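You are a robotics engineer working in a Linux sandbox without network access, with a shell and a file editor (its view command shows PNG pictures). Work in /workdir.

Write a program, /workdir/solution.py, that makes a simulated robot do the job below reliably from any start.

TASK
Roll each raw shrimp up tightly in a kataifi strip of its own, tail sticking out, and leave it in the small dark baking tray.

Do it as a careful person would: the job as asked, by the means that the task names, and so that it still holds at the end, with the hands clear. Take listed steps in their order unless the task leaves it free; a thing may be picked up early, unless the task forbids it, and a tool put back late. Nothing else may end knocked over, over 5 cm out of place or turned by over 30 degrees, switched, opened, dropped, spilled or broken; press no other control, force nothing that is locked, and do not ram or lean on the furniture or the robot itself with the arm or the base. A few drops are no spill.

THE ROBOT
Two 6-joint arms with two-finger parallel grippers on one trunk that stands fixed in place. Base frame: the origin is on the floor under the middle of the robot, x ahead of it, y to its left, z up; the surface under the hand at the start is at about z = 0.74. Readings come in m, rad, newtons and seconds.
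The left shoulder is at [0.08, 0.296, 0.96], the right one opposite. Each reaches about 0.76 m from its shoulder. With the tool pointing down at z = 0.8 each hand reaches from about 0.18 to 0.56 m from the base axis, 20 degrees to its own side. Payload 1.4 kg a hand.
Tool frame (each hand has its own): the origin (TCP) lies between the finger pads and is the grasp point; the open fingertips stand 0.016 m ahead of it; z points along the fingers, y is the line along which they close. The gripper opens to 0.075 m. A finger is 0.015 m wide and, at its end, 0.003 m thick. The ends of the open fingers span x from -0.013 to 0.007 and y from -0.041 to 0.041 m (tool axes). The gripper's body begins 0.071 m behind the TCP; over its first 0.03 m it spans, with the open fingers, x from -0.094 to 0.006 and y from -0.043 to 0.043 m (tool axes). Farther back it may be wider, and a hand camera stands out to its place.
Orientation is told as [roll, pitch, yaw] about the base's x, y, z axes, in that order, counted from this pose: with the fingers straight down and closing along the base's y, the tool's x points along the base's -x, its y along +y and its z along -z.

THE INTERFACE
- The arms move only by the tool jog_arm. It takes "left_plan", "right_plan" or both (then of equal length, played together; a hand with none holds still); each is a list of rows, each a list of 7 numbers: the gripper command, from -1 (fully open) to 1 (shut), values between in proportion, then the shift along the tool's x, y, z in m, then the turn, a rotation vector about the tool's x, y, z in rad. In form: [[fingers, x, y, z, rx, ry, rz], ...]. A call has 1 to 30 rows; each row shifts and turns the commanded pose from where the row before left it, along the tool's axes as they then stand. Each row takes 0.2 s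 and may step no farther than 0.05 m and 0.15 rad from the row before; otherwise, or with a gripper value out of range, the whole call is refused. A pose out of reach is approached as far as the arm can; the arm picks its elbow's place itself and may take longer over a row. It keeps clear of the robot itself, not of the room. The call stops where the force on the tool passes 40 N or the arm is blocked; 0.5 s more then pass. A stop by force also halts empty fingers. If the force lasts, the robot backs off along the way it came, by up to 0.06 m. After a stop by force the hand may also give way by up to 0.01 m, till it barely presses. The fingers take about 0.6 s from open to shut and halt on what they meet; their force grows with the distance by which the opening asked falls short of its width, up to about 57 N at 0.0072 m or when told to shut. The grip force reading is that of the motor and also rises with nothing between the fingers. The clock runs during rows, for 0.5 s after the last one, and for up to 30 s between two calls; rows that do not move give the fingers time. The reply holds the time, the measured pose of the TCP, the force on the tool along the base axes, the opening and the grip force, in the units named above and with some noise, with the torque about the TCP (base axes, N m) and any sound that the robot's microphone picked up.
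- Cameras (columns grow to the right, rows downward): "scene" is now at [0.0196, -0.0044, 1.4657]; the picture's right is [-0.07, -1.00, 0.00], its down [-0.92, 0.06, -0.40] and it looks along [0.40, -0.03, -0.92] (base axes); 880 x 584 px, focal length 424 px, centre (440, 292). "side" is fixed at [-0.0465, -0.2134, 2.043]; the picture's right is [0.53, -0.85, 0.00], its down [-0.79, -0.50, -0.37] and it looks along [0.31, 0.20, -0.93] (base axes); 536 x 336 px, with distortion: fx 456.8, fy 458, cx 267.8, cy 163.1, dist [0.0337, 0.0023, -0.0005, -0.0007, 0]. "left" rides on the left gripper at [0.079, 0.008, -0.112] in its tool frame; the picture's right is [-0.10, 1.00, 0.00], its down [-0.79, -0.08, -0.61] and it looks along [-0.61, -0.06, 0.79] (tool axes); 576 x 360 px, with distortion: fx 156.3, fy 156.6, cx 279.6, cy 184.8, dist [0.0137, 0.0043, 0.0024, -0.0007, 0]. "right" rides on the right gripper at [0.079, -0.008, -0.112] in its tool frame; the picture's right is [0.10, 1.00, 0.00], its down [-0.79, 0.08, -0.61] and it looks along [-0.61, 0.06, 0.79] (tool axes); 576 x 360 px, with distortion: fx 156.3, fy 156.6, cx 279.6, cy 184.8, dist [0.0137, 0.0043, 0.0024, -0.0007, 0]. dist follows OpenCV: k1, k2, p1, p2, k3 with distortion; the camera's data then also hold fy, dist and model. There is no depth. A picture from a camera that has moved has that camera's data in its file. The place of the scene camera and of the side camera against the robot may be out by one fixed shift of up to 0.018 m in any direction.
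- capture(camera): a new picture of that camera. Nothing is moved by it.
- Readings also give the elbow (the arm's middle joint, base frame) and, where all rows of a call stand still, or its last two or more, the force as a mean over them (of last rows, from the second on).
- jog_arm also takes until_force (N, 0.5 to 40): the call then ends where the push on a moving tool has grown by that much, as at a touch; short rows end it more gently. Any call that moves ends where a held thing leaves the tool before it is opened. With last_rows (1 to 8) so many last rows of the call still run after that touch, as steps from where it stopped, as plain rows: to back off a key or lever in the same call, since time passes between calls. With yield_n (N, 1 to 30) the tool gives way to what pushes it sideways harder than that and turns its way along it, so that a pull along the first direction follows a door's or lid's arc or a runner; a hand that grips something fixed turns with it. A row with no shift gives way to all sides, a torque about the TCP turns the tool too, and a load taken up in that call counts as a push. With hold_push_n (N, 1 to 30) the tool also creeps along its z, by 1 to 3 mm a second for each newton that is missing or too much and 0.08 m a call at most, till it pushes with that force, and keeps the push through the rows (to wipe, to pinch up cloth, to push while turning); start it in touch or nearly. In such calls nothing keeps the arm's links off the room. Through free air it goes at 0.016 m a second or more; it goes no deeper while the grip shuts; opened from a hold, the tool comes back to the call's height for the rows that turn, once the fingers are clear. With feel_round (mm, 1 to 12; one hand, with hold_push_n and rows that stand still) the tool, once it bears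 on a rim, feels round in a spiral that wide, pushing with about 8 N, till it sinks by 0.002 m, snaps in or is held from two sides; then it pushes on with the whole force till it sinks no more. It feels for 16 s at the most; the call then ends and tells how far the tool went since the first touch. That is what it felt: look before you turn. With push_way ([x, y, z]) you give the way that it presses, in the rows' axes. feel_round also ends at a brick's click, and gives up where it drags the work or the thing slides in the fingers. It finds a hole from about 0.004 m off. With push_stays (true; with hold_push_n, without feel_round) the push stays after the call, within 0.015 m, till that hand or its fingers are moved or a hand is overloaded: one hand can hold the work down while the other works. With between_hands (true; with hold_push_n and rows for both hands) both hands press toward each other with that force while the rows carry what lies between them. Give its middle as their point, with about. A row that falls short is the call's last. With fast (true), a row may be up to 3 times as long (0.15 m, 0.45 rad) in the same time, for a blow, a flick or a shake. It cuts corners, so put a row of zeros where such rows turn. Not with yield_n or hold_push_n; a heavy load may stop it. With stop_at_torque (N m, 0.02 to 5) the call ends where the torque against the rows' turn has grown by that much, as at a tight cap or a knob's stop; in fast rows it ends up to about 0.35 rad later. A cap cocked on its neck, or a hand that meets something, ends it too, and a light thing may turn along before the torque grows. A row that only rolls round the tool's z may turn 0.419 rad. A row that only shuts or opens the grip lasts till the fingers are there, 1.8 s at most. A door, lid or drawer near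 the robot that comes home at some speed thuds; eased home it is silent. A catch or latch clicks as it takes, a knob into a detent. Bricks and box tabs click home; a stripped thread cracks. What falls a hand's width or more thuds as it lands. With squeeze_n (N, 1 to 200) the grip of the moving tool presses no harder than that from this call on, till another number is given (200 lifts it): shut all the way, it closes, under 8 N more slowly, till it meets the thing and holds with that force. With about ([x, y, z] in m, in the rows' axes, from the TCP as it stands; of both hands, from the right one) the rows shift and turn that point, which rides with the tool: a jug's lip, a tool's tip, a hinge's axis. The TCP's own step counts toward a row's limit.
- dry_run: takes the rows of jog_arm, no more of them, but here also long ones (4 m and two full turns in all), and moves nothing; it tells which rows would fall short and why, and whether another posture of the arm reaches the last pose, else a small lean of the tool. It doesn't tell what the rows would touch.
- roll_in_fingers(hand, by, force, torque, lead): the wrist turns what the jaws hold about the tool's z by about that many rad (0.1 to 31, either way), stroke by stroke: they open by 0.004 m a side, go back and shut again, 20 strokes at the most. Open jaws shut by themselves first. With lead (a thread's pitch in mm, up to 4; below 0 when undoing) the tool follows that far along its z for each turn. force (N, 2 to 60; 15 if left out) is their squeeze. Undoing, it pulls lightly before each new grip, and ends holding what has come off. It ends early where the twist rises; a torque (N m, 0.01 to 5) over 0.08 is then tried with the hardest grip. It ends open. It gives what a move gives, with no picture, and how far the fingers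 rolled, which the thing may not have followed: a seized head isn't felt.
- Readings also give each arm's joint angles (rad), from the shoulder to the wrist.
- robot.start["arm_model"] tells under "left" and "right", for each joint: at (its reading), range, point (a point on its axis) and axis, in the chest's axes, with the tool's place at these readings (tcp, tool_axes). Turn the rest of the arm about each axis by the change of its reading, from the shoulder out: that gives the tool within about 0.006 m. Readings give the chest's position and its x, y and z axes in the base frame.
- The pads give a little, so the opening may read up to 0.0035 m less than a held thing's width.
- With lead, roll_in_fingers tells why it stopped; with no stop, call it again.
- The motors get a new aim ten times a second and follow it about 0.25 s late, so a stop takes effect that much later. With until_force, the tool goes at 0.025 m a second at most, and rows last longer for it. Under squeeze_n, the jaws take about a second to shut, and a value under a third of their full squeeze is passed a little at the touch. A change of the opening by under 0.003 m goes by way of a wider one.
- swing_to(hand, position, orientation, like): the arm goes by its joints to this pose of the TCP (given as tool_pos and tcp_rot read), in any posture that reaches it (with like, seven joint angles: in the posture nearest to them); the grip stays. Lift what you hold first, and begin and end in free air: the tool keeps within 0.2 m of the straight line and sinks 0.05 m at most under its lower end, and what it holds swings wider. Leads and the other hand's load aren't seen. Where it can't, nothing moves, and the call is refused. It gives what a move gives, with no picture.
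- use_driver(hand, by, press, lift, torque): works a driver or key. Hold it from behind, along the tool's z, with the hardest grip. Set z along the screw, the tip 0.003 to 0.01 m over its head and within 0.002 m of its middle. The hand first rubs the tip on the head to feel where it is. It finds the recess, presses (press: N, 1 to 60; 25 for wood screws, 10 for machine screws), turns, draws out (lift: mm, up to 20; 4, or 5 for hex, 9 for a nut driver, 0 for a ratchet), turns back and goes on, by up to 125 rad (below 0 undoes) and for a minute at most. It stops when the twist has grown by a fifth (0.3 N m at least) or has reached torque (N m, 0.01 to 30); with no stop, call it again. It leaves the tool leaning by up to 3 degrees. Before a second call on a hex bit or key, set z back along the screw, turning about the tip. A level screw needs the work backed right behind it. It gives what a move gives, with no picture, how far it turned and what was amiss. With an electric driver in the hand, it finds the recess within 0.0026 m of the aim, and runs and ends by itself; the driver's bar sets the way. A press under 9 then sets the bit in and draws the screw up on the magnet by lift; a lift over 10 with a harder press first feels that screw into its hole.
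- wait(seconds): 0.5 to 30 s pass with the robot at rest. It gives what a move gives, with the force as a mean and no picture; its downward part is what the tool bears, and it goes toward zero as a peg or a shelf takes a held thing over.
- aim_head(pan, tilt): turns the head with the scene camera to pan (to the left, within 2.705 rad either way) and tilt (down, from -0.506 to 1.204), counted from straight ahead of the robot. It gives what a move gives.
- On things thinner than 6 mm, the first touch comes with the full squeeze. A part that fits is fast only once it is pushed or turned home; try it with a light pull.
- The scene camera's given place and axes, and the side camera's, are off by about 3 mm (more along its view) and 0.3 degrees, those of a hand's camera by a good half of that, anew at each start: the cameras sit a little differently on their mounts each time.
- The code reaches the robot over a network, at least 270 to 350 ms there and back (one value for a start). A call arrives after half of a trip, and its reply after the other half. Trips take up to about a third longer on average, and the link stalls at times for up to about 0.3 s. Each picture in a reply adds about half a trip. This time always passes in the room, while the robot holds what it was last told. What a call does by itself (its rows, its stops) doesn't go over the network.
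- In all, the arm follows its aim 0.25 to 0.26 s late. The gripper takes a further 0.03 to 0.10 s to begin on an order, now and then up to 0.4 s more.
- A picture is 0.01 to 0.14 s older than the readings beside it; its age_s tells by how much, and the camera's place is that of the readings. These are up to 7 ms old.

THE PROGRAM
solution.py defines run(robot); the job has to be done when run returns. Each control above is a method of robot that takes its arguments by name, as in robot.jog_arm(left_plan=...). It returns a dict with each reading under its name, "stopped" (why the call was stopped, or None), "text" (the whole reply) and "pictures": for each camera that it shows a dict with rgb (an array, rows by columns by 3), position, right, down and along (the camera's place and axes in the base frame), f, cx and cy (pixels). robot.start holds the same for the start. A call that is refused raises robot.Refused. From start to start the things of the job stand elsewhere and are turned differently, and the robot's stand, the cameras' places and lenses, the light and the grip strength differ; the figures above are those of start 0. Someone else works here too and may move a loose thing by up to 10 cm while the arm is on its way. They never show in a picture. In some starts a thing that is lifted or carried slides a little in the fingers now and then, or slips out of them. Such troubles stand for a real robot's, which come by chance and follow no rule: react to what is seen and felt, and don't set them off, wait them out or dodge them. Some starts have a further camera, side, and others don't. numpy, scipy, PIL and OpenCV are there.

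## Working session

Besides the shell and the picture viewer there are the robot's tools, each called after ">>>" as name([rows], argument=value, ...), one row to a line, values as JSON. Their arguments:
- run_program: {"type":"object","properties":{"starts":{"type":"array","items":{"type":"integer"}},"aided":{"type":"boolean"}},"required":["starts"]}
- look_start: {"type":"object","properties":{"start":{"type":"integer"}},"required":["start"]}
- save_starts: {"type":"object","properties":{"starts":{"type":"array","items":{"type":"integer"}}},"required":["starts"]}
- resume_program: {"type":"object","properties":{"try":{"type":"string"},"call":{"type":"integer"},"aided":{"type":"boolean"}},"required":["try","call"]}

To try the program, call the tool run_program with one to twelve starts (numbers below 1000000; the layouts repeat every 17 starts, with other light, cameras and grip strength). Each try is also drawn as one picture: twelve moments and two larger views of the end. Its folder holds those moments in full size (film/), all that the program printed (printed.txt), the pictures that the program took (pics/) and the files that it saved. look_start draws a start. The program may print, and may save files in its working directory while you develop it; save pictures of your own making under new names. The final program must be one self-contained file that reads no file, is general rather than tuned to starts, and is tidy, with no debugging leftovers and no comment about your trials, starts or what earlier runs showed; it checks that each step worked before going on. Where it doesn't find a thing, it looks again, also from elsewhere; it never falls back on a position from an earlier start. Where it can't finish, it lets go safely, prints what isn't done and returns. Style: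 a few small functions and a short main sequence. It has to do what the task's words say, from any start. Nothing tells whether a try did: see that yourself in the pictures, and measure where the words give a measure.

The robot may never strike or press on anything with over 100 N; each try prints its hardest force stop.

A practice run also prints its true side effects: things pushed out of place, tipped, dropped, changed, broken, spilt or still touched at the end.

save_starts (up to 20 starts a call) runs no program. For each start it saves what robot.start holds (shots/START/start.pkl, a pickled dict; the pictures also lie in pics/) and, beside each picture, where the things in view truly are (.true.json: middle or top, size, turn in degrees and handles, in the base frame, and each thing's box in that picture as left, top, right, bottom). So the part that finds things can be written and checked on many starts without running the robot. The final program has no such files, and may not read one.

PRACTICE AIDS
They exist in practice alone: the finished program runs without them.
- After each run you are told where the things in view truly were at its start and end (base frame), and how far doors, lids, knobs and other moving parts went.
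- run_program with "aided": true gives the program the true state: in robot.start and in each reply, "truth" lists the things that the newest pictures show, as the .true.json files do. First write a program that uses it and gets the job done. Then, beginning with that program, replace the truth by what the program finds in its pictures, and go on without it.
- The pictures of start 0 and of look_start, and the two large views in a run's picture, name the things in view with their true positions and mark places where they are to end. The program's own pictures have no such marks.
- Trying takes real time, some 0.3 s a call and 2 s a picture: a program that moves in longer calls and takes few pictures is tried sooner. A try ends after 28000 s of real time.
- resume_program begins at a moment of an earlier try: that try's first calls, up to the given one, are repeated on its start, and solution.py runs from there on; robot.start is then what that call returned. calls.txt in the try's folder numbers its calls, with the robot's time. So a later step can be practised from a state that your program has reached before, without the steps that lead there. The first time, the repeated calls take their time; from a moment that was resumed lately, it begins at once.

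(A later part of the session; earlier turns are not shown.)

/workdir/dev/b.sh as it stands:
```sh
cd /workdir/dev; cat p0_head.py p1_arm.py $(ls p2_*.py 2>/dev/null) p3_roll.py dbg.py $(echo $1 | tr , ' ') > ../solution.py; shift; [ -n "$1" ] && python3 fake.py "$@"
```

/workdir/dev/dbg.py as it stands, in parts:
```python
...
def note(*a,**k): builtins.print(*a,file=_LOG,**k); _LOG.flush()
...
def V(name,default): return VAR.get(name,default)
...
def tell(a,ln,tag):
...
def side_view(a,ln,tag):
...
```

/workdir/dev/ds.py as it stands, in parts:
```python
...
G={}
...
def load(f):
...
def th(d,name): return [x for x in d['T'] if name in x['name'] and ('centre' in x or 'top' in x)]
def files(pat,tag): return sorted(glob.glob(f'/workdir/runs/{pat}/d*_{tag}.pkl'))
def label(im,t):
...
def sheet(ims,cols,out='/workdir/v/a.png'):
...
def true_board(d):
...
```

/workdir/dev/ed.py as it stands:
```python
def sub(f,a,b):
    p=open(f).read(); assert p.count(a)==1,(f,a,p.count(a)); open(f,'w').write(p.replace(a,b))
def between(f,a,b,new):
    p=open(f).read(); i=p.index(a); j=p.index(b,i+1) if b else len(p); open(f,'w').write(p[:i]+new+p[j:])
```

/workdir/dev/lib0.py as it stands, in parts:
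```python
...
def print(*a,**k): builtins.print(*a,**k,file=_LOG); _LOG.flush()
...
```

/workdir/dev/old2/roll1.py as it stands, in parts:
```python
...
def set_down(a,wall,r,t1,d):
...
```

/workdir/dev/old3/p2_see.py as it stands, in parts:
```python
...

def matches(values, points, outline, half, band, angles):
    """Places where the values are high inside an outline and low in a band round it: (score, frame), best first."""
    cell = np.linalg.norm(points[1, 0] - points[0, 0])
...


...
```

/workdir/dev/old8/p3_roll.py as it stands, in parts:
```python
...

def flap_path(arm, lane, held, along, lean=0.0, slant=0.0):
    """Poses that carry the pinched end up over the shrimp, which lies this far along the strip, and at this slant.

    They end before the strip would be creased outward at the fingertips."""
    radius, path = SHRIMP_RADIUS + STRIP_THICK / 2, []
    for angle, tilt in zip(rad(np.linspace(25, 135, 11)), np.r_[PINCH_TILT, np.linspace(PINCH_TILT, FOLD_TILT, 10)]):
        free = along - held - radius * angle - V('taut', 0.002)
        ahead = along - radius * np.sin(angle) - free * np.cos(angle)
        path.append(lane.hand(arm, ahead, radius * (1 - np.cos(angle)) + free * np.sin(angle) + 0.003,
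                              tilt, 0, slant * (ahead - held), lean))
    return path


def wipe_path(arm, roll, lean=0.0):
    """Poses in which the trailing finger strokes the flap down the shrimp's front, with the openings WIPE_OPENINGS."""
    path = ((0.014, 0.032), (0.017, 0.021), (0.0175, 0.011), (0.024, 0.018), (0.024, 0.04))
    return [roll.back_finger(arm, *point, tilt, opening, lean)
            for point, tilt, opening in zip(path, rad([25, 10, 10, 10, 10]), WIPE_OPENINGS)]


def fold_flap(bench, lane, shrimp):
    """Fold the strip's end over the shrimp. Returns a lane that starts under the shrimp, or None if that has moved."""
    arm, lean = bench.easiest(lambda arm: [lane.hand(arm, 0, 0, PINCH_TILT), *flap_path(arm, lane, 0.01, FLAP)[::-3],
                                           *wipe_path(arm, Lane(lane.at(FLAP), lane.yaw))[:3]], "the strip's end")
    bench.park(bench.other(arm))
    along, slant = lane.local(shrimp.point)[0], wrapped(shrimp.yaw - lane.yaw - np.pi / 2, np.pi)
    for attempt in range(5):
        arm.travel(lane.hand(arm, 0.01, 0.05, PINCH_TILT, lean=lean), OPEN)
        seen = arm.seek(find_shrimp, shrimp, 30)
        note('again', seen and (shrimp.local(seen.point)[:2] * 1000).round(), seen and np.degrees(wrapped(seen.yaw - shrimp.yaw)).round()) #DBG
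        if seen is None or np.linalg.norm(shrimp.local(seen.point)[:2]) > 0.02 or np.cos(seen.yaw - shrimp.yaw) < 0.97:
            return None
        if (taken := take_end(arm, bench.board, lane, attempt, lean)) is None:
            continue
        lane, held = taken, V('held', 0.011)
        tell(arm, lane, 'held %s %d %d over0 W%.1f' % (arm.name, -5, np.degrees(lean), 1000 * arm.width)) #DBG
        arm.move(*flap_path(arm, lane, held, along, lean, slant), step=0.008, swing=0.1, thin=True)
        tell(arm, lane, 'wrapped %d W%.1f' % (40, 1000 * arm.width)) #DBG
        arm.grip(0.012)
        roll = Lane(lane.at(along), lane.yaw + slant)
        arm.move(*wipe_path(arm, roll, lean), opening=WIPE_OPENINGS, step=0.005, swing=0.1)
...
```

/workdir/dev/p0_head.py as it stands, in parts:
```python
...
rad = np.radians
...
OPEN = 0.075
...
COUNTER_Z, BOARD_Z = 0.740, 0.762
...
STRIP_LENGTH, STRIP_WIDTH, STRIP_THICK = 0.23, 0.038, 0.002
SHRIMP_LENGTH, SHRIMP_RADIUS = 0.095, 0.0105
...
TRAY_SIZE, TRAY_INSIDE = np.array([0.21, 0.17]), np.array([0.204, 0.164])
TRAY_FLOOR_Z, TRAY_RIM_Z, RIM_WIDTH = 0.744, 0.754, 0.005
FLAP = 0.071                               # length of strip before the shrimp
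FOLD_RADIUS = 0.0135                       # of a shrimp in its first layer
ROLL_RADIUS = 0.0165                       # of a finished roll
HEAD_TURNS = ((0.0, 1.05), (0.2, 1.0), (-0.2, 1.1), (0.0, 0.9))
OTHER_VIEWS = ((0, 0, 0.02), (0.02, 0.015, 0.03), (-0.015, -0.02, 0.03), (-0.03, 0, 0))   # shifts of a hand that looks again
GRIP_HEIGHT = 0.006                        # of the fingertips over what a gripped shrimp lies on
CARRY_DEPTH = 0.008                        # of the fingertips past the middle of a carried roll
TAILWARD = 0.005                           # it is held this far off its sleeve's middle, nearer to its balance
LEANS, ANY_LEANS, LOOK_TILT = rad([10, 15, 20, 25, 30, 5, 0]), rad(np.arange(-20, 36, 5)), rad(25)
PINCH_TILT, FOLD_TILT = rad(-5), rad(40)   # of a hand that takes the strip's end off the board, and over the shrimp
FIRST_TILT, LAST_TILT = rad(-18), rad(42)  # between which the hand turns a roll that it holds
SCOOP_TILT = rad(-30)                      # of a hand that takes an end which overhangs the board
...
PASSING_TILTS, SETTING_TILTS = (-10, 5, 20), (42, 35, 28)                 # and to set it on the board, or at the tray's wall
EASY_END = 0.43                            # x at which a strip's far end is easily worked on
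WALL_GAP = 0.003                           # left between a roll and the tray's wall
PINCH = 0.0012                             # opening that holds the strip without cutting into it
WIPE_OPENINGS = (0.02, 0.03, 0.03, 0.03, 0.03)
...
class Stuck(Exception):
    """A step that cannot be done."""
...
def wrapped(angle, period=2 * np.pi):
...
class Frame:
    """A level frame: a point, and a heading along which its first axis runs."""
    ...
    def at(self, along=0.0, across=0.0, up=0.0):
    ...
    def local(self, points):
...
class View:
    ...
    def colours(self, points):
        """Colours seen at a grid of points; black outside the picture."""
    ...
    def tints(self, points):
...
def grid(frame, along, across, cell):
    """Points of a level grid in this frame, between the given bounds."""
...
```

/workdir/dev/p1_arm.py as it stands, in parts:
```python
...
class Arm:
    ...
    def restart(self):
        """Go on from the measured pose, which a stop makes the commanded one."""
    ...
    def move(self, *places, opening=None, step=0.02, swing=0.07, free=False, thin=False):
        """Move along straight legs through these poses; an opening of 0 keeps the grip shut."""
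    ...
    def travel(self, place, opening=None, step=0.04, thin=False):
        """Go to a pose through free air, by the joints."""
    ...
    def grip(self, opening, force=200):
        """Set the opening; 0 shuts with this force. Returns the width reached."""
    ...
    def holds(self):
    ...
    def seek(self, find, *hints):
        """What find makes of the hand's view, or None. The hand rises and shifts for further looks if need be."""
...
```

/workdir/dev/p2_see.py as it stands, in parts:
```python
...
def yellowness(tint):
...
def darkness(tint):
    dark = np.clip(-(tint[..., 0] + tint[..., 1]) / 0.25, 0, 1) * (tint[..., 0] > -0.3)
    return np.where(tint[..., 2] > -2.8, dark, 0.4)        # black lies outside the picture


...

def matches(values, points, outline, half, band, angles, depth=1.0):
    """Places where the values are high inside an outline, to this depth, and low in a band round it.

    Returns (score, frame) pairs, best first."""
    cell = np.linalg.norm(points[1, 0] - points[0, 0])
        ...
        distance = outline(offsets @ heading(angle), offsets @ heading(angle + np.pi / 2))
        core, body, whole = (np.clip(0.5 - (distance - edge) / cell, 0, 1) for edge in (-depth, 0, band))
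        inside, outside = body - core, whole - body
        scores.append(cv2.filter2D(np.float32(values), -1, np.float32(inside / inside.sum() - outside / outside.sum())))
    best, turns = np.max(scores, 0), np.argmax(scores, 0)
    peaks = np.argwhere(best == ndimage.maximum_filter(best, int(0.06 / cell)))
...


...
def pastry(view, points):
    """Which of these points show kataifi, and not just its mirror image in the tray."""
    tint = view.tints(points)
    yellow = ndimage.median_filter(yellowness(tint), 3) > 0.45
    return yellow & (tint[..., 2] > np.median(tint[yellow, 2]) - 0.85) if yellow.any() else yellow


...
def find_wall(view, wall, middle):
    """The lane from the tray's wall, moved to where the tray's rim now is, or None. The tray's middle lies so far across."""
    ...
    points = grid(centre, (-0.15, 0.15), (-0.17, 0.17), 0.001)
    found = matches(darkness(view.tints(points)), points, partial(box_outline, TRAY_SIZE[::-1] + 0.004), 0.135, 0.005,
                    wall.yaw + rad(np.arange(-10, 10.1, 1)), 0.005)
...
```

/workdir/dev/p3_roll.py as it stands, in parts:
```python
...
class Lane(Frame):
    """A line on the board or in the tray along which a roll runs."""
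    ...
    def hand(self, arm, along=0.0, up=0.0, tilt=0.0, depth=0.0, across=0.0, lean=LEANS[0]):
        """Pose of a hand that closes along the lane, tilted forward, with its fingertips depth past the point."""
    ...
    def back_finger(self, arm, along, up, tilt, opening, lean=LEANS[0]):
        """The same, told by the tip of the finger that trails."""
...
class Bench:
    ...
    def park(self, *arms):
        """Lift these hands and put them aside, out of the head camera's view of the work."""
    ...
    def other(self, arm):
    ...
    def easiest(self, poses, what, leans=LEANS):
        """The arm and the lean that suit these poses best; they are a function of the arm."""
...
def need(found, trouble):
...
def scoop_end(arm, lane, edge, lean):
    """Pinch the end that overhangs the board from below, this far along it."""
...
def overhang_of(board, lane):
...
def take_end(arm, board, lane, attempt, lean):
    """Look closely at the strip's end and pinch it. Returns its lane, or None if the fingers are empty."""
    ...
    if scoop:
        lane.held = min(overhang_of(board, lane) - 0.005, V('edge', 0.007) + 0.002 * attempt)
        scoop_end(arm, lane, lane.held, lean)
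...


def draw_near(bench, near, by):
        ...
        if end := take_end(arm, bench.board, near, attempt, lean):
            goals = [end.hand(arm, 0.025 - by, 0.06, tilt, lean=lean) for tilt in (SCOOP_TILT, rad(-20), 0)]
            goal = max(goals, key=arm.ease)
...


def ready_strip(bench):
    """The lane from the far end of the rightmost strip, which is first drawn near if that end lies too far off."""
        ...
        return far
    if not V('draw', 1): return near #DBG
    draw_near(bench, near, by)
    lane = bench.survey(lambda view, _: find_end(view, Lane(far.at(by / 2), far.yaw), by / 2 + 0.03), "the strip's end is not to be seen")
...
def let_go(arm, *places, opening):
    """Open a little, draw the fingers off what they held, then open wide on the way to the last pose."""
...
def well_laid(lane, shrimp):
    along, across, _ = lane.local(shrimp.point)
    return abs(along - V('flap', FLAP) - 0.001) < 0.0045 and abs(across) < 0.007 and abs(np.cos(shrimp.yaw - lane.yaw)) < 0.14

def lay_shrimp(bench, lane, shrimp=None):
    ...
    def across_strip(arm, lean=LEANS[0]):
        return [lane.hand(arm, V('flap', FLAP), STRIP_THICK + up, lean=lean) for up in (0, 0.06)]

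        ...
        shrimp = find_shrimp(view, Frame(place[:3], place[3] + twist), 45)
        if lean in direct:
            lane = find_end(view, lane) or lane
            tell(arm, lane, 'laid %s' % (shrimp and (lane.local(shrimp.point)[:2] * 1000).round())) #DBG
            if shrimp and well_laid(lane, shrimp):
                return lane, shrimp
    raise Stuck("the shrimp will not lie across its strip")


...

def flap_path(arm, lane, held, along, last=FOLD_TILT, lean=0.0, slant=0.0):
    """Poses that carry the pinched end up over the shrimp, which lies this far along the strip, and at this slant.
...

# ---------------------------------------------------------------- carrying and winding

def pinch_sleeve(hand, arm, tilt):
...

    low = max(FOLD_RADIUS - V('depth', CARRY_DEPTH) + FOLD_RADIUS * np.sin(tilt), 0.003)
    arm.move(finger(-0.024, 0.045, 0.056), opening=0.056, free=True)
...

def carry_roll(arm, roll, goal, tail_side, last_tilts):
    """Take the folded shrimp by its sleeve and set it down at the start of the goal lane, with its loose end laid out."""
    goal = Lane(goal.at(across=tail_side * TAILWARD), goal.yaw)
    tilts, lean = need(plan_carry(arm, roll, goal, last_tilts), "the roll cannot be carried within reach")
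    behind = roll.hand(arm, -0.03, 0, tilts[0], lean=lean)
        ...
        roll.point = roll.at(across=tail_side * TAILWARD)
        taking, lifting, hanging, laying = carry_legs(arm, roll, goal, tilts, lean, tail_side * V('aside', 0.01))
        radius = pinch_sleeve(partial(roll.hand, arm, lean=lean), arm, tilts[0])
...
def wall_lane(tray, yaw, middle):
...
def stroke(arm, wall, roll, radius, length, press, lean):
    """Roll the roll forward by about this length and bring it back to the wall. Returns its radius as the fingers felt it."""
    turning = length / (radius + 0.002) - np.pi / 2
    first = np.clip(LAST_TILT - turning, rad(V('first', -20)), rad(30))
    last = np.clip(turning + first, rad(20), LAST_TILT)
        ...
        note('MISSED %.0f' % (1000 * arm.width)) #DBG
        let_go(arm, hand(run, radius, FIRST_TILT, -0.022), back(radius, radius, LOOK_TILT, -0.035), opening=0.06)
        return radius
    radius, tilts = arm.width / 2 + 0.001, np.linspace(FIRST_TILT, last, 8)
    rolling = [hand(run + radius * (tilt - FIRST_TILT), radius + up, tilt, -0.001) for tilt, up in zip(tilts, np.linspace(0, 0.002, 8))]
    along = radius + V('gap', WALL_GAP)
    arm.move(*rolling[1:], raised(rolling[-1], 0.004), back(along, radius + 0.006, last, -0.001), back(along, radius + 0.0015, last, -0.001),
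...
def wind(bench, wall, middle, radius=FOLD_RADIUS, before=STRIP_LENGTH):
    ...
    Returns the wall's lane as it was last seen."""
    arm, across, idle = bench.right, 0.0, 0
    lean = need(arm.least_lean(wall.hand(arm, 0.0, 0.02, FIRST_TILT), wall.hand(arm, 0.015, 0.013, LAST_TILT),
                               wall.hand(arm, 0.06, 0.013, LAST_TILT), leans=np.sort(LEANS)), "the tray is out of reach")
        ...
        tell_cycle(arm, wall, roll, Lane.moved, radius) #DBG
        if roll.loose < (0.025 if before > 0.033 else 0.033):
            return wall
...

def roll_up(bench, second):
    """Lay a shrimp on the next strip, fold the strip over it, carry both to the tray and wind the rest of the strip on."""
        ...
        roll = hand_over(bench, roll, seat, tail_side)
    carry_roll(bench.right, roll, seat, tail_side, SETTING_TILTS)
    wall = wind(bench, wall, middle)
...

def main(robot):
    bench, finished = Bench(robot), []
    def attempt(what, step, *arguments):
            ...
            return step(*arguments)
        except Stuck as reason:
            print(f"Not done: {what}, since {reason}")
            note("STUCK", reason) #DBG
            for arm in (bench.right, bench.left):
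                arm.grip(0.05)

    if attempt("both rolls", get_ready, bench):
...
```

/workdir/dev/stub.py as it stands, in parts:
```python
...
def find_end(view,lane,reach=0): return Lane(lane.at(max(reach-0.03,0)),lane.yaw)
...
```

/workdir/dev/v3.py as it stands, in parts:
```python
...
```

```bash
cd /workdir; cat dev/ds.py; cat dev/fin.py; cat dev/brief.py; for d in runs/052_start*; do echo $d $(grep -E "^c |^check|^t[0-9]" $d/log.txt | awk '{ if ($1=="c") printf "%s/%s ", $4, $5; else printf "%s | ", $1}'); done
```

```text
import pickle,glob,sys,numpy as np,cv2
G={}
def code(*files):
    src=''.join(open('/workdir/dev/'+f).read() for f in files); src='\n'.join(l for l in src.split('\n') if '#DBG' not in l or '#DBG2' in l); exec(src,G); return G
G['V']=lambda n,d:d
code('p0_head.py','p1_arm.py','p2_see.py','p3_roll.py'); globals().update({k:v for k,v in G.items() if not k.startswith('__')})
np.set_printoptions(precision=1,suppress=True,linewidth=200)
def load(f):
    d=pickle.load(open(f,'rb')); v=View.__new__(View); v.__dict__.update(d['view']); v.rgb=v.rgb.astype(np.float32); d['v']=v; d['name']=f.split('/')[-2].replace('_start','.')[1:]+'.'+f.split('/')[-1][1:4].lstrip('0')
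    if d['near']: d['near']=Lane(*d['near'])
    t=d['truth'] or []; d['T']=t['things'] if isinstance(t,dict) else t; return d
def th(d,name): return [x for x in d['T'] if name in x['name'] and ('centre' in x or 'top' in x)]
def files(pat,tag): return sorted(glob.glob(f'/workdir/runs/{pat}/d*_{tag}.pkl'))
def label(im,t):
    im=np.ascontiguousarray(np.clip(im,0,255).astype(np.uint8)); cv2.putText(im,t,(2,11),0,0.38,(0,255,0)); return im
def sheet(ims,cols,out='/workdir/v/a.png'):
    h,w=max(i.shape[0] for i in ims),max(i.shape[1] for i in ims); rows=-(-len(ims)//cols); S=np.zeros((rows*h,cols*w,3),np.uint8)
    for k,i in enumerate(ims): S[k//cols*h:k//cols*h+i.shape[0],k%cols*w:k%cols*w+i.shape[1]]=i
    cv2.imwrite(out,S[...,::-1])
def lane_pic(d,along=(-0.04,0.07),across=(-0.05,0.05),up=0.013,cell=0.0006,gain=1.3):
    n=d['near']; return label(d['v'].colours(grid(Frame(n.at(up=up),n.yaw),along,across,cell)).transpose(1,0,2)[::-1]*gain,d['name'])
def grip_point(t): return np.array(t['centre'])+0.021*heading(rad(t['yaw']))
def ends(t): c=np.array(t['own_corners']); return np.array([c[:2].mean(0),c[2:].mean(0)])
def true_board(d):
    b=th(d,'board'); return Frame([*b[0]['centre'][:2],BOARD_Z],wrapped(rad(b[0]['yaw']+90),np.pi)) if b else None
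_W={}
def white_for(f,arm):
    key=(f.rsplit('/',1)[0],arm)
    if key not in _W:
        ws=[]
        for g in sorted(glob.glob(key[0]+'/d*_*.pkl')):
            if 'scene' in g: continue
            d=load(g)
            if d['arm']==arm and (g.endswith('end.pkl') or g.endswith('roll.pkl')) and d['near'].point[2]>0.755:
                c=d['v'].colours(grid(d['near'],(0.09,0.14) if g.endswith('end.pkl') else (0.03,0.07),(-0.008,0.008),0.002)).reshape(-1,3); ws.append(np.median(tint_of(c),0)-STRIP_TINT)
            if len(ws)>=8: break
        _W[key]=np.median(sorted(ws,key=lambda w:abs(w[0]-0.21)+abs(w[1]-0.3)+0.2*abs(w[2]-4.45))[:2],0) if ws else np.array([0.21,0.29,4.5])
    return _W[key]
def loadw(f):
    d=load(f)
    if not hasattr(d['v'],'white') or not np.any(d['v'].white): d['v'].white=white_for(f,d['arm'])
    return d
from ds import *
for run in sorted(glob.glob('/workdir/runs/%s_start*'%sys.argv[1])):
    f=sorted(glob.glob(run+'/d*_scene.pkl'))[-1]; d=load(f); o=[]
    for s in th(d,'strip'):
        c=np.array(s['corners']); 
        if s['lies_open']<0.4: o.append('%dx%d h%d %d%%'%(1000*np.ptp(c[:,0]),1000*np.ptp(c[:,1]),1000*(s['top_z']-0.744),100*s['lies_open']))
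    print(run.split('start')[-1],o,end='; ')
import re,sys,glob,numpy as np
def slack(L,A): return 230-L-np.interp(A,[0,360,720,1080],[0,72,157,255])
for run in sorted(glob.glob('/workdir/runs/'+sys.argv[1]+'_start'+(sys.argv[2] if sys.argv[2:] else '*'))):
    out=[]; A=None; L0=None
    for l in open(run+'/log.txt'):
        if l.startswith('{'): out.append(re.sub(r"[{}' ]|rolls.: \(0,\),|, .cycles.*","",l.strip()))
        m=re.search(r'^(wrapped|opened|folded|pinched|over|left).* w(\d+) tip(-?\d+),(-?\d+) s(-?\d+),(-?\d+),(-?\d+) y(-?\d+) a(\d+) r(\d+) o(-?\d+) L(-?\d+)',l)
        if m: out.append('%s%s a%s r%s L%s'%(m[1][:2],m[2] if m[1]=='pinched' else '',m[9],m[10],m[12])); A=int(m[9]); L0=int(m[12])
        m=re.search(r'^c w(\S+) s(-?\d+),(-?\d+) l(-?\d+).* r(\S+) T g(\d+) z(\d+) a(\d+) L(-?\d+),(-?\d+) i(-?\d+) o(-?\d+) y(-?\d+)',l)
        if m and A is not None:
            a,L=int(m[8]),int(m[9]); A=A+((a-A+60)%360-60); out.append('[%s%s L%d/%s g%s k%.0f o%s]'%('w'+m[1]+' ' if abs(int(m[1]))>3 else '',A,L,m[4],m[6],slack(L,A),m[12]))
        elif l.startswith('c '): out.append('['+l.strip()+']')
        if re.match(r'STUCK|MISSED|NONE|STOP|Trace',l): out.append(re.sub(r'stopped in row|\(\w+ hand\):|; the comm.*','',l.strip())[:60])
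        if l.startswith('pick'): out.append('p' if not l.strip().endswith('w0.0') else 'p0(%s)'%l.split()[-2])
    print(run.split('start')[-1],' '.join(out))
runs/052_start68 l150/r13.5 l118/r14.9 l86/r15.1 l53/r15.2 l20/r16.4 t357 | l147/r13.5 l104/r14.6 l94/r14.9 l53/r15.2 l31/r15.7 l18/r15.7 t696 | check | l19/r16.5
runs/052_start69 l154/r13.5 l125/r14.6 l92/r14.5 l54/r15.2 l21/r16.4 t355 | l148/r13.5 l117/r14.0 l83/r14.5 l53/r15.1 l19/r16.0 t690 | check | l20/r16.5
runs/052_start70 l164/r13.5 l150/r13.3 l117/r14.0 l83/r14.2 l55/r14.7 l20/r15.7 t410 | l111/r13.5 l122/r13.5 l91/r13.6 l83/r12.7 l59/r12.7 l47/r12.7 l29/r12.7 l40/r12.7 l18/r12.7 t854 | check | l20/r16.5
runs/052_start73 l161/r13.5 l126/r13.4 l97/r14.2 l49/r15.6 l19/r16.4 t368 | l165/r13.5 l135/r13.9 l101/r14.5 l57/r15.9 l16/r15.9 t690 | check | l18/r16.5
runs/052_start74 l159/r13.5 l124/r14.8 l99/r14.6 l61/r15.2 l22/r15.9 t408 | l156/r13.5 l138/r12.8 l106/r14.2 l81/r14.5 l45/r16.3 l30/r15.9 l28/r15.0 t848 | check | l21/r16.5
runs/052_start75 l159/r13.5 l121/r14.0 l90/r14.7 l58/r15.8 l21/r16.9 t378 | l175/r13.5 l158/r13.6 l64/r14.9 l22/r15.4 t703 | check | l22/r16.5
runs/052_start76 l156/r13.5 l119/r14.3 l86/r14.3 l55/r15.6 l22/r15.7 t395 | l158/r13.5 l120/r14.3 l96/r14.3 l59/r15.7 l21/r15.3 t711 | check | l20/r16.5
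runs/052_start77 l150/r13.5 l128/r15.0 l109/r14.0 l76/r14.4 l42/r15.4 l25/r15.0 l28/r15.8 t412 | l153/r13.5 l138/r13.4 l96/r13.8 l56/r14.8 l17/r17.0 t728 | check | l28/r16.5
runs/052_start79 l159/r13.5 l113/r14.8 l73/r15.0 l38/r15.8 l21/r16.8 t436 | l147/r13.5 l135/r14.5 l130/r14.2 l119/r14.0 l86/r14.0 l62/r15.5 l22/r16.5 t878 | check | l21/r16.5
runs/052_start80 l166/r13.5 l131/r13.4 l94/r14.7 l62/r15.6 l19/r16.8 t423 | l170/r13.5 l163/r14.1 l168/r14.7 l54/r14.8 l21/r17.1 t772 | check | l21/r16.5
runs/052_start81 l168/r13.5 l121/r13.4 l83/r13.6 l38/r14.6 l19/r15.2 t306 | l157/r13.5 l143/r13.2 l135/r13.1 l89/r14.4 l41/r15.8 l42/r15.5 l14/r16.2 t659 | check | l18/r16.5
runs/052_start83 l168/r13.5 l134/r12.8 l103/r14.4 l70/r15.0 l25/r15.1 l18/r16.3 t420 | l160/r13.5 l122/r15.0 l97/r15.1 l61/r15.8 l24/r16.4 t750 | check | l17/r16.5
```

```bash
cd /workdir/dev; mkdir -p old10; cp p0_head.py p1_arm.py p2_see.py p3_roll.py old10/; cat > /tmp/e1.py <<'EOF'
import sys; sys.path.insert(0,'/workdir/dev')
from ed import *
H,A,S,R='p0_head.py','p1_arm.py','p2_see.py','p3_roll.py'
sub(H,"FLAP = 0.071 ","FLAP = 0.070 ")
sub(H,"ROLL_RADIUS = 0.0165                       # of a finished roll\n","ROLL_RADIUS, LEAST_RADIUS = 0.0165, 0.014  # of a finished roll\n")
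# seeing
sub(S,'''    dark = np.clip(-(tint[..., 0] + tint[..., 1]) / 0.25, 0, 1) * (tint[..., 0] > -0.3)
    return np.where(tint[..., 2] > -2.8, dark, 0.4)        # black lies outside the picture
''','''    """High on the tray, low elsewhere, and zero where pastry or the picture's border hides what is there."""
    hidden = ndimage.binary_dilation((tint[..., 2] < -2.8) | (ndimage.median_filter(yellowness(tint), 5) > 0.45), iterations=2)
    return (np.clip(-(tint[..., 0] + tint[..., 1]) / 0.25, 0, 1) * (tint[..., 0] > -0.3) - 0.45) * ~hidden
''')
sub(S,'''def matches(values, points, outline, half, band, angles, depth=1.0):
    """Places where the values are high inside an outline, to this depth, and low in a band round it.

    Returns (score, frame) pairs, best first."""''','''def matches(values, points, outline, half, band, angles):
    """Places where the values are high inside an outline and low in a band round it: (score, frame) pairs, best first."""''')
sub(S,'''        core, body, whole = (np.clip(0.5 - (distance - edge) / cell, 0, 1) for edge in (-depth, 0, band))
        inside, outside = body - core, whole - body
        scores.append(cv2.filter2D(np.float32(values), -1, np.float32(inside / inside.sum() - outside / outside.sum())))
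''','''        inside, whole = (np.clip(0.5 - (distance - edge) / cell, 0, 1) for edge in (0, band))
        weights = inside / inside.sum() - (whole - inside) / max(np.sum(whole - inside), 1)
        scores.append(cv2.filter2D(np.float32(values), -1, np.float32(weights)))
''')
between(S,"    found = matches(darkness(view.tints(points)), points, partial(box_outline, TRAY_SIZE[::-1]",None,'''    found = matches(darkness(view.tints(points)), points, partial(box_outline, TRAY_SIZE[::-1] + 0.004), 0.135, 0,
                    wall.yaw + rad(np.arange(-10, 10.1, 1)))
    Lane.score = next((score for score, tray in found if np.linalg.norm(tray.point - centre.point) < 0.035), 0) #DBG2
    return next((Lane(tray.at(-TRAY_INSIDE[1] / 2, -middle, TRAY_FLOOR_Z - TRAY_RIM_Z), tray.yaw) for score, tray in found
                 if score > 0.09 and np.linalg.norm(tray.point - centre.point) < 0.035), None)
''')
# laying and folding
sub(R,"abs(along - V('flap', FLAP) - 0.001) < 0.0045","abs(along - FLAP - 0.0005) < 0.004")
sub(R,"lane.hand(arm, V('flap', FLAP), STRIP_THICK","lane.hand(arm, FLAP, STRIP_THICK")
sub(R,"V('edge', 0.007)","0.007")
sub(R,"    if not V('draw', 1): return near #DBG\n","")
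between(R,"def flap_path(","# ---------------------------------------------------------------- carrying",'''def flap_path(arm, lane, held, along, lean=0.0, slant=0.0):
    """Poses that carry the pinched end up over the shrimp, which lies this far along the strip, and at this slant.

    They end before the strip would be creased outward at the fingertips."""
    radius, path = SHRIMP_RADIUS + STRIP_THICK / 2, []
    for angle, tilt in zip(rad(np.linspace(25, 135, 11)), np.r_[PINCH_TILT, np.linspace(PINCH_TILT, FOLD_TILT, 10)]):
        free = along - held - radius * angle - 0.002
        ahead = along - radius * np.sin(angle) - free * np.cos(angle)
        path.append(lane.hand(arm, ahead, radius * (1 - np.cos(angle)) + free * np.sin(angle) + 0.003,
                              tilt, 0, slant * (ahead - held), lean))
    return path


def wipe_path(arm, roll, lean=0.0):
    """Poses in which the trailing finger strokes the flap down the shrimp's front, with the openings WIPE_OPENINGS."""
    path = ((0.014, 0.032, 25), (0.017, 0.021, 10), (0.0175, 0.011, 10), (0.024, 0.018, 10), (0.024, 0.04, 10))
    return [roll.back_finger(arm, along, up, rad(tilt), opening, lean) for (along, up, tilt), opening in zip(path, WIPE_OPENINGS)]


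def fold_flap(bench, lane, shrimp):
    """Fold the strip's end over the shrimp. Returns a lane that starts under the shrimp, or None if that has moved."""
    first = SCOOP_TILT if overhang_of(bench.board, lane) > 0 else PINCH_TILT

    def poses(arm):
        return [lane.hand(arm, 0, 0, first), *flap_path(arm, lane, 0.01, FLAP)[::-3], *wipe_path(arm, Lane(lane.at(FLAP), lane.yaw))[:3]]

    arm, lean = bench.easiest(poses, "the strip's end", np.sort(LEANS)[1:])
    bench.park(bench.other(arm))
    along, slant = lane.local(shrimp.point)[0], wrapped(shrimp.yaw - lane.yaw - np.pi / 2, np.pi)
    for attempt in range(5):
        arm.travel(lane.hand(arm, 0.01, 0.05, first, lean=lean), OPEN)
        seen = arm.seek(find_shrimp, shrimp, 30)
        note('again', seen and (shrimp.local(seen.point)[:2] * 1000).round(), seen and np.degrees(wrapped(seen.yaw - shrimp.yaw)).round()) #DBG
        if seen is None or np.linalg.norm(shrimp.local(seen.point)[:2]) > 0.02 or np.cos(seen.yaw - shrimp.yaw) < 0.97:
            return None
        if (taken := take_end(arm, bench.board, lane, attempt, lean)) is None:
            continue
        lane = taken
        tell(arm, lane, 'held %s %d %d over0 W%.1f' % (arm.name, round(np.degrees(first)), round(np.degrees(lean)), 1000 * arm.width)) #DBG
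        arm.move(*flap_path(arm, lane, lane.held, along, lean, slant), step=0.008, swing=0.1, thin=True)
        tell(arm, lane, 'wrapped 40 W%.1f S%d' % (1000 * arm.width, round(np.degrees(slant)))) #DBG
        arm.grip(0.012)
        roll = Lane(lane.at(along), lane.yaw + slant)
        arm.move(*wipe_path(arm, roll, lean), opening=WIPE_OPENINGS, step=0.005, swing=0.1)
        arm.move(roll.hand(arm, 0, 0.06, lean=lean), opening=OPEN, swing=0.12, free=True)
        tell(arm, lane, 'folded') #DBG
        side_view(arm, roll, 'fold') #DBG
        seen = arm.seek(find_roll, roll, FOLD_RADIUS)
        if seen and roll.local(seen.point)[0] > -0.025:
            return seen
    raise Stuck("the strip's end cannot be folded over the shrimp")


''')
sub(R,'''        lane.held = min(overhang_of(board, lane) - 0.005, 0.007 + 0.002 * attempt)
        scoop_end(arm, lane, lane.held, lean)
''','''        edge = min(overhang_of(board, lane) - 0.005, 0.007 + 0.002 * attempt)
        scoop_end(arm, lane, edge, lean)
        lane.held = edge + 0.003
''')
sub(R,"V('depth', CARRY_DEPTH)","CARRY_DEPTH")
sub(R,"rad(V('first', -20))","rad(-20)")
sub(R,"V('gap', WALL_GAP)","WALL_GAP")
sub(R,"def carry_roll(arm, roll, goal, tail_side, last_tilts):","def carry_roll(arm, roll, goal, tail_side, last_tilts, aside=0.0):")
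sub(R,"tail_side * V('aside', 0.01))","tail_side * aside)")
sub(R,"carry_roll(bench.right, roll, seat, tail_side, SETTING_TILTS)","carry_roll(bench.right, roll, seat, tail_side, SETTING_TILTS, 0.01)")
EOF
python3 /tmp/e1.py && grep -n "V(" p?_*.py; cat > /tmp/w3.py <<'EOF'
import sys; sys.path.insert(0,'/workdir/dev')
from ds import *
from multiprocessing import Pool
cv2.setNumThreads(1)
def one(f):
    d=load(f); t=th(d,'tray')
    if not t: return None
    t=t[0]; wall=d['near']; middle=d['args'][0]
    T=wall_lane(Frame([*t.get('centre',t.get('top'))[:2],TRAY_FLOOR_Z],wrapped(rad(t['yaw']+90),np.pi)),wall.yaw,middle)
    w=find_wall(d['v'],wall,middle)
    return (d['name'].rsplit('.',1)[0],np.sign(np.sin(wall.yaw))),d['name'],[np.nan]*3 if w is None else [*(T.local(w.point)[:2]*1000),np.degrees(wrapped(w.yaw-T.yaw))],Lane.score
def two(f):
    d=load(f); t=th(d,'tray'); b=true_board(d)
    if not t or not b or not d['found']: return None
    t=t[0]; b=Frame(*d['found']); view=d['v']
    points = grid(Frame(b.point * [1, 1, 0] + [0, 0, TRAY_RIM_Z], 0), (-0.3, 0.3), (-0.56, -0.1), 0.002)
    s,tray=matches(darkness(view.tints(points)), points, partial(box_outline, TRAY_SIZE), 0.15, 0.015, rad(np.arange(-40, 41, 2)))[0]
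    e=(tray.point-np.array(t.get('centre',t.get('top'))))[:2]-(b.point-true_board(d).point)[:2]
    return d['name'],s,*(1000*e),np.degrees(wrapped(tray.yaw-rad(t['yaw']+90),np.pi))
R=[r for r in Pool(4).map(one,files('052_*','wall')) if r]; res=[]
for key in sorted({r[0] for r in R}):
    E=np.array([r[2] for r in R if r[0]==key]); m=np.nanmedian(E,0); res+=[(r[1],np.array(r[2])-m,r[3]) for r in R if r[0]==key]
E=np.array([r[1] for r in res]); print(len(E),'nan',np.isnan(E[:,0]).sum(),'rms',np.sqrt(np.nanmean(E**2,0)),' '.join('%s%s'%(n,e.round(0)) for n,e,s in res if np.any(np.abs(e)>[3.5,8,3.5]))[:600]); print(np.percentile([r[3] for r in R],[0,1,5,50,100])*100)
R=[r for r in Pool(4).map(two,files('052_*','scene')) if r]; E=np.array([r[1:] for r in R]); E[:,0]*=100; print(len(E)); print(np.percentile(E,[0,5,50,95,100],axis=0))
EOF
python3 /tmp/w3.py
```

```text
p3_roll.py:545:    for _ in range(V('cycles', 20)):
p3_roll.py:607:            if second not in V('rolls', (0, 1)): continue #DBG
198 nan 1 rms [1.7 2.  0.8] 52.76.29[ 21. -14.   7.] 52.83.47[ -2. -10.   2.]
[ 0.  14.  16.4 24.2 41.9]
105
[[59.5 -5.  -4.  -2. ]
 [63.8 -5.  -4.  -1. ]
 [72.1 -1.  -2.   0. ]
 [79.1  2.   0.   0. ]
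 [80.1  3.   7.   8. ]]
```

```bash
cd /workdir/dev; cat >> /tmp/w3.py <<'EOF'
print([(r[0],np.round(r[1:],2)) for r in R if abs(r[4])>2.5 or r[1]<0.63])
print([(n,e.round(0),round(float(s),2)) for n,e,s in res if s<0.16 or np.isnan(e[0])])
EOF
python3 /tmp/w3.py | tail -2; cat > /tmp/r1.py <<'EOF'
import sys; sys.path.insert(0,'/workdir/dev')
from ds import *
ims=[]
for f in files('052_start76','roll'):
    d=load(f)
    if d['found'] is None or f.endswith('032_roll.pkl'):
        view,near,radius=d['v'],d['near'],d['args'][0]
        points = grid(Frame(near.at(up=radius), near.yaw), (-0.06, 0.06), (-0.045, 0.045), 0.001)
        s=pastry(view,points); print(d['name'],s.sum(1)[::3]); t=view.tints(points)
        ims+=[label(cv2.resize(view.colours(points)*1.4,None,fx=3,fy=3),d['name']),cv2.resize(np.dstack([s*255.,yellowness(t)*255,s*0]),None,fx=3,fy=3)]
sheet(ims,4)
EOF
python3 /tmp/r1.py
```

```text
[('52.68.56', array([ 0.6, -1. , -2. ,  0. ])), ('52.70.1', array([ 0.6, -1. ,  0. ,  0. ])), ('52.74.1', array([ 0.6, -1. ,  7. ,  8. ])), ('52.74.70', array([ 0.6,  1. , -2. , -1. ])), ('52.75.1', array([ 0.6, -2. , -2. ,  0. ])), ('52.79.1', array([ 0.7, -2. ,  3. ,  8. ]))]
[('52.69.18', array([-1.,  1., -0.]), 0.16), ('52.70.53', array([-0., -5.,  1.]), 0.13), ('52.70.69', array([nan, nan, nan]), 0.0), ('52.70.20', array([ 1.,  2., -0.]), 0.16), ('52.80.50', array([-0., -1.,  0.]), 0.15), ('52.80.54', array([ 0.,  1., -1.]), 0.16), ('52.80.23', array([1., 1., 0.]), 0.15), ('52.80.61', array([-1.,  0.,  0.]), 0.14)]
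52.76.26 [ 2  0  5  9  4  5  2  4  0  8 12 16 14 40 51 56 57 50 49 49 48 49 48 51 51 39 36 37 37 38 36 36 36 33 29 32 31 18  0  0]
52.76.28 [31 51 55 53 49 49 49 48 49 49 47 48 50 42 38 38 38 38 37 36 37 36 35 36 38 34  9  0  0  0  0  0  0  0  0  0  0  0  0  0]
52.76.30 [47 41 37 37 38 39 39 36 34 37 35 35 35 34 17  0  0  0  0  0  0  0  0  0  0  0  0  0  0  0  0  0  0  0  0  0  0  0  0  0]
52.76.32 [ 0  0  1  7  2  0  2  4  3  3  2 10 24 48 52 54 51 50 48 49 47 46 48 47 50 40 37 37 36 34 35 37 36 36 36 37 36 22  0  0]
```

View /workdir/v/a.png

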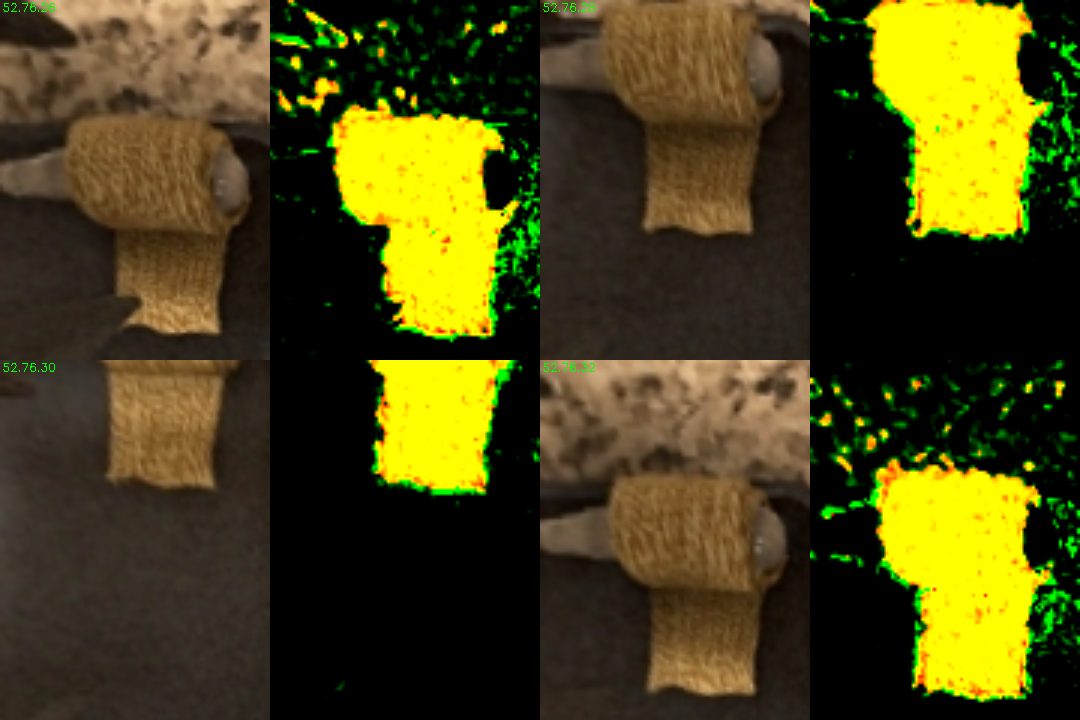

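```bash
cd /workdir/dev; cat > /tmp/r2.py <<'EOF'
import sys; sys.path.insert(0,'/workdir/dev')
from ds import *
import ds
from multiprocessing import Pool
cv2.setNumThreads(1)
old=G['pastry']
def new(view, points):
    tint = view.tints(points)
    yellow = ndimage.binary_opening(ndimage.median_filter(yellowness(tint), 3) > 0.45, np.ones((5, 5)))
    return yellow & (tint[..., 2] > np.median(tint[yellow, 2]) - 0.85) if yellow.any() else yellow
def one(f):
    d=load(f); o=[]
    for p in (old,new):
        G['pastry']=p; r=find_roll(d['v'],d['near'],d['args'][0]); o.append([np.nan]*3 if r is None else [*(1000*d['near'].local(r.point)[:2]),1000*r.loose])
    return d['name'],np.array(o)
R=Pool(4).map(one,files('05[23]_*','roll')+files('04[68]_*','roll'))
D=np.array([r[1][1]-r[1][0] for r in R]); print(len(R),np.nanmean(D,0),np.nanstd(D,0))
for n,o in R:
    if np.isnan(o).any() or np.any(np.abs(o[1]-o[0])>[2.5,4,4]): print(n,o[0],o[1])
EOF
python3 /tmp/r2.py
```

```text
443 [ 0.2  0.  -0.4] [0.5 0.9 1.1]
52.70.68 [nan nan nan] [nan nan nan]
52.76.26 [nan nan nan] [-4. -1. 54.]
52.76.28 [nan nan nan] [nan nan nan]
52.76.30 [nan nan nan] [nan nan nan]
52.76.34 [-7.9  3.  22. ] [-3.9  5.  18. ]
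52.77.19 [-10.3 -17.  150. ] [ -9.3 -13.  149. ]
53.67.10 [  1.5  -1.  177. ] [  1.5  -2.  159. ]
48.26.41 [nan nan nan] [nan nan nan]
48.26.42 [nan nan nan] [nan nan nan]
48.26.43 [nan nan nan] [nan nan nan]
48.26.44 [nan nan nan] [nan nan nan]
48.26.45 [nan nan nan] [nan nan nan]
48.30.25 [nan nan nan] [nan nan nan]
48.30.26 [nan nan nan] [nan nan nan]
48.30.27 [nan nan nan] [nan nan nan]
48.30.28 [nan nan nan] [nan nan nan]
48.30.29 [nan nan nan] [nan nan nan]
48.35.44 [nan nan nan] [nan nan nan]
48.35.46 [nan nan nan] [nan nan nan]
48.35.48 [nan nan nan] [nan nan nan]
48.35.50 [nan nan nan] [nan nan nan]
48.35.55 [ 17.8 -10.   63. ] [21.8 -5.  59. ]
48.35.61 [16. -6. 74.] [19.  3. 71.]
48.35.63 [nan nan nan] [nan nan nan]
48.35.76 [nan nan nan] [nan nan nan]
48.36.36 [nan nan nan] [nan nan nan]
48.36.37 [nan nan nan] [nan nan nan]
48.36.38 [nan nan nan] [nan nan nan]
48.36.39 [nan nan nan] [nan nan nan]
48.36.40 [nan nan nan] [nan nan nan]
48.41.62 [nan nan nan] [nan nan nan]
48.41.66 [nan nan nan] [nan nan nan]
```

```bash
cd /workdir/dev; cat > /tmp/e2.py <<'EOF'
import sys; sys.path.insert(0,'/workdir/dev')
from ed import *
H,A,S,R='p0_head.py','p1_arm.py','p2_see.py','p3_roll.py'
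sub(S,"    yellow = ndimage.median_filter(yellowness(tint), 3) > 0.45\n","    yellow = ndimage.binary_opening(ndimage.median_filter(yellowness(tint), 3) > 0.45, np.ones((5, 5)))\n")
sub(R,'''        if lean in direct:
            lane = find_end(view, lane) or lane
            tell(arm, lane, 'laid %s' % (shrimp and (lane.local(shrimp.point)[:2] * 1000).round())) #DBG
            if shrimp and well_laid(lane, shrimp):
                return lane, shrimp
''','''        if lean in direct:
            end = find_end(view, lane) or arm.seek(find_end, lane)
            lane, shrimp = (end, shrimp) if end else (ready_strip(bench), None)
            tell(arm, lane, 'laid %s' % (shrimp and (lane.local(shrimp.point)[:2] * 1000).round())) #DBG
            if shrimp and well_laid(lane, shrimp):
                return lane, shrimp
''')
sub(R,'''        let_go(arm, hand(run, radius, FIRST_TILT, -0.022), back(radius, radius, LOOK_TILT, -0.035), opening=0.06)
        return radius
''','''        let_go(arm, hand(run, radius, FIRST_TILT, -0.022), back(radius, radius, LOOK_TILT, -0.035), opening=0.06)
        return None
''')
sub(R,'''Returns its radius as the fingers felt it."""''','''Returns its radius as felt, or None if it was missed."""''')
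between(R,"    arm, across, idle = bench.right, 0.0, 0\n","    lean = need","    arm, across, idle, missed = bench.right, 0.0, 0, 0\n")
between(R,"        if roll.loose < (0.025 if before","def roll_up",'''        if missed > 2:
            raise Stuck("the fingers keep missing the roll")
        if roll.loose < (0.025 if before > 0.033 else 0.033):
            return need(wall if radius > LEAST_RADIUS else None, "the strip has not wound round its shrimp")
        before, idle = roll.loose, (idle + 1 if roll.loose > before - 0.006 else 0)
        along, across, _ = wall.local(roll.point)
        roll = Lane(wall.at(max(along + 0.003, radius), across), wall.yaw)
        felt = stroke(arm, wall, roll, radius, before - 0.008 + 0.008 * idle, 0.003 + 0.001 * min(idle, 2), lean)
        radius, missed = (felt, 0) if felt else (radius, missed + 1)
    raise Stuck("the strip does not wind up")


''')
sub(R,"V('cycles', 20)","14")
sub(R,'''def main(robot):''','''def set_down(arm):
    """Lower what this hand still holds to the height of the board, and let go."""
    arm.restart()
    if arm.holds():
        arm.travel(np.r_[arm.place[:2], BOARD_Z + 0.015, arm.place[3:]], step=0.015)
    arm.grip(0.05)


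def main(robot):''')
sub(R,"        except Stuck as reason:","        except (Stuck, robot.Refused) as reason:")
sub(R,'''            for arm in (bench.right, bench.left):
                arm.grip(0.05)
''','''            set_down(bench.right)
            set_down(bench.left)
''')
EOF
python3 /tmp/e2.py && echo "" > v3.py && sh b.sh v3.py,stub.py $(seq 0 16) 2>&1 | tail -20 | cut -c1-200; sh b.sh v3.py
```

```text
Not done: roll 2, since the strip has not wound round its shrimp
== 10 time 352 p L [-62  0 15] z71 w250 w250|held R -5 5 over0 W20|wrapped 40 W20 S0|c R [-15  0  0 42 10]|STUCK the strip has not wound round its shrimp|p L [73 0 10] z90 w250 w250|held L -5 5 over0 
Not done: roll 1, since the strip has not wound round its shrimp
Not done: roll 2, since the strip has not wound round its shrimp
== 11 time 393 draw R by 94 W20 [100 30  5]|p L [-66  0 15] z75 w250 w250|held R -5 5 over0 W20|wrapped 40 W20 S0|c R [-15  0  0 42 10]|STUCK the strip has not wound round its shrimp|draw R by 72 W20 
Not done: roll 1, since the strip has not wound round its shrimp
Not done: roll 2, since the strip has not wound round its shrimp
== 12 time 389 draw L by 97 W20 [-90 -30  5]|p L [84 0 10] z81 w250 w250|held L -5 5 over0 W20|wrapped 40 W20 S0|c R [-10  0  0 42 10]|STUCK the strip has not wound round its shrimp|draw L by 98 W20 [
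Not done: roll 1, since the strip has not wound round its shrimp
Not done: roll 2, since the strip has not wound round its shrimp
== 13 time 332 p L [-42  0 10] z76 w250 w250|held L -5 10 over0 W20|wrapped 40 W20 S0|c R [ 0 20 0 42 10]|STUCK the strip has not wound round its shrimp|p L [-85  0 10] z84 w250 w250|held L -5 5 over0
Not done: roll 1, since the strip has not wound round its shrimp
Not done: roll 2, since the strip has not wound round its shrimp
== 14 time 346 p L [-36  0 10] z78 w250 w250|held R -5 5 over0 W20|wrapped 40 W20 S0|c R [-15  0  0 42 10]|STUCK the strip has not wound round its shrimp|p L [-67  0 10] z82 w250 w250|held L -5 5 over
Not done: roll 1, since the strip has not wound round its shrimp
Not done: roll 2, since the strip has not wound round its shrimp
== 15 time 402 draw R by 111 W20 [92 30 5]|p L [48 0 10] z80 w250 w250|held R -5 5 over0 W20|wrapped 40 W20 S0|c R [-15 -15  0 42 10]|STUCK the strip has not wound round its shrimp|draw L by 109 W20 [
Not done: roll 1, since the strip has not wound round its shrimp
Not done: roll 2, since the strip has not wound round its shrimp
== 16 time 345 p L [-79  0 10] z70 w250 w250|held R -5 5 over0 W20|wrapped 40 W20 S0|c R [-15 -15  0 42 10]|STUCK the strip has not wound round its shrimp|p L [-69  0 10] z83 w250 w250|held L -5 5 ove
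```

```bash
cd /workdir/dev; grep -n "0.025" fake.py | head; sed -i 's/0\.025/0.030/' fake.py; sh b.sh v3.py,stub.py $(seq 0 16) 2>&1 | grep -E "Not done|EXC|FAR|Trace" | cut -c1-200; sh b.sh v3.py; tail -3 ../solution.py | cut -c1-80
```

```text
23:            s.c[h]=p,R; s.st.update({h+'_joint angles':list(q),h+'_tool_pos':list(p),h+'_tcp_rot':list(rpy_of(R)),h+'_width':max(0.025 if r[0]==1 else 0.002,(1-r[0])/2*0.075)}); s.t+=0.2*len(pl)+0.8
Not done: roll 1, since the strip has not wound round its shrimp
Not done: roll 1, since the strip has not wound round its shrimp
Not done: roll 1, since the strip has not wound round its shrimp
Not done: roll 1, since the strip has not wound round its shrimp
Not done: roll 1, since the strip has not wound round its shrimp
Not done: roll 1, since the strip has not wound round its shrimp
Not done: roll 1, since the strip has not wound round its shrimp
Not done: roll 1, since the strip has not wound round its shrimp
Not done: roll 1, since the strip has not wound round its shrimp
Not done: roll 1, since the strip has not wound round its shrimp
Not done: roll 1, since the strip has not wound round its shrimp
Not done: roll 1, since the strip has not wound round its shrimp
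Not done: roll 1, since the strip has not wound round its shrimp
Not done: roll 1, since the strip has not wound round its shrimp
Not done: roll 1, since the strip has not wound round its shrimp
Not done: roll 1, since the strip has not wound round its shrimp
Not done: roll 1, since the strip has not wound round its shrimp
    return ok
Arm.move=_checked
```

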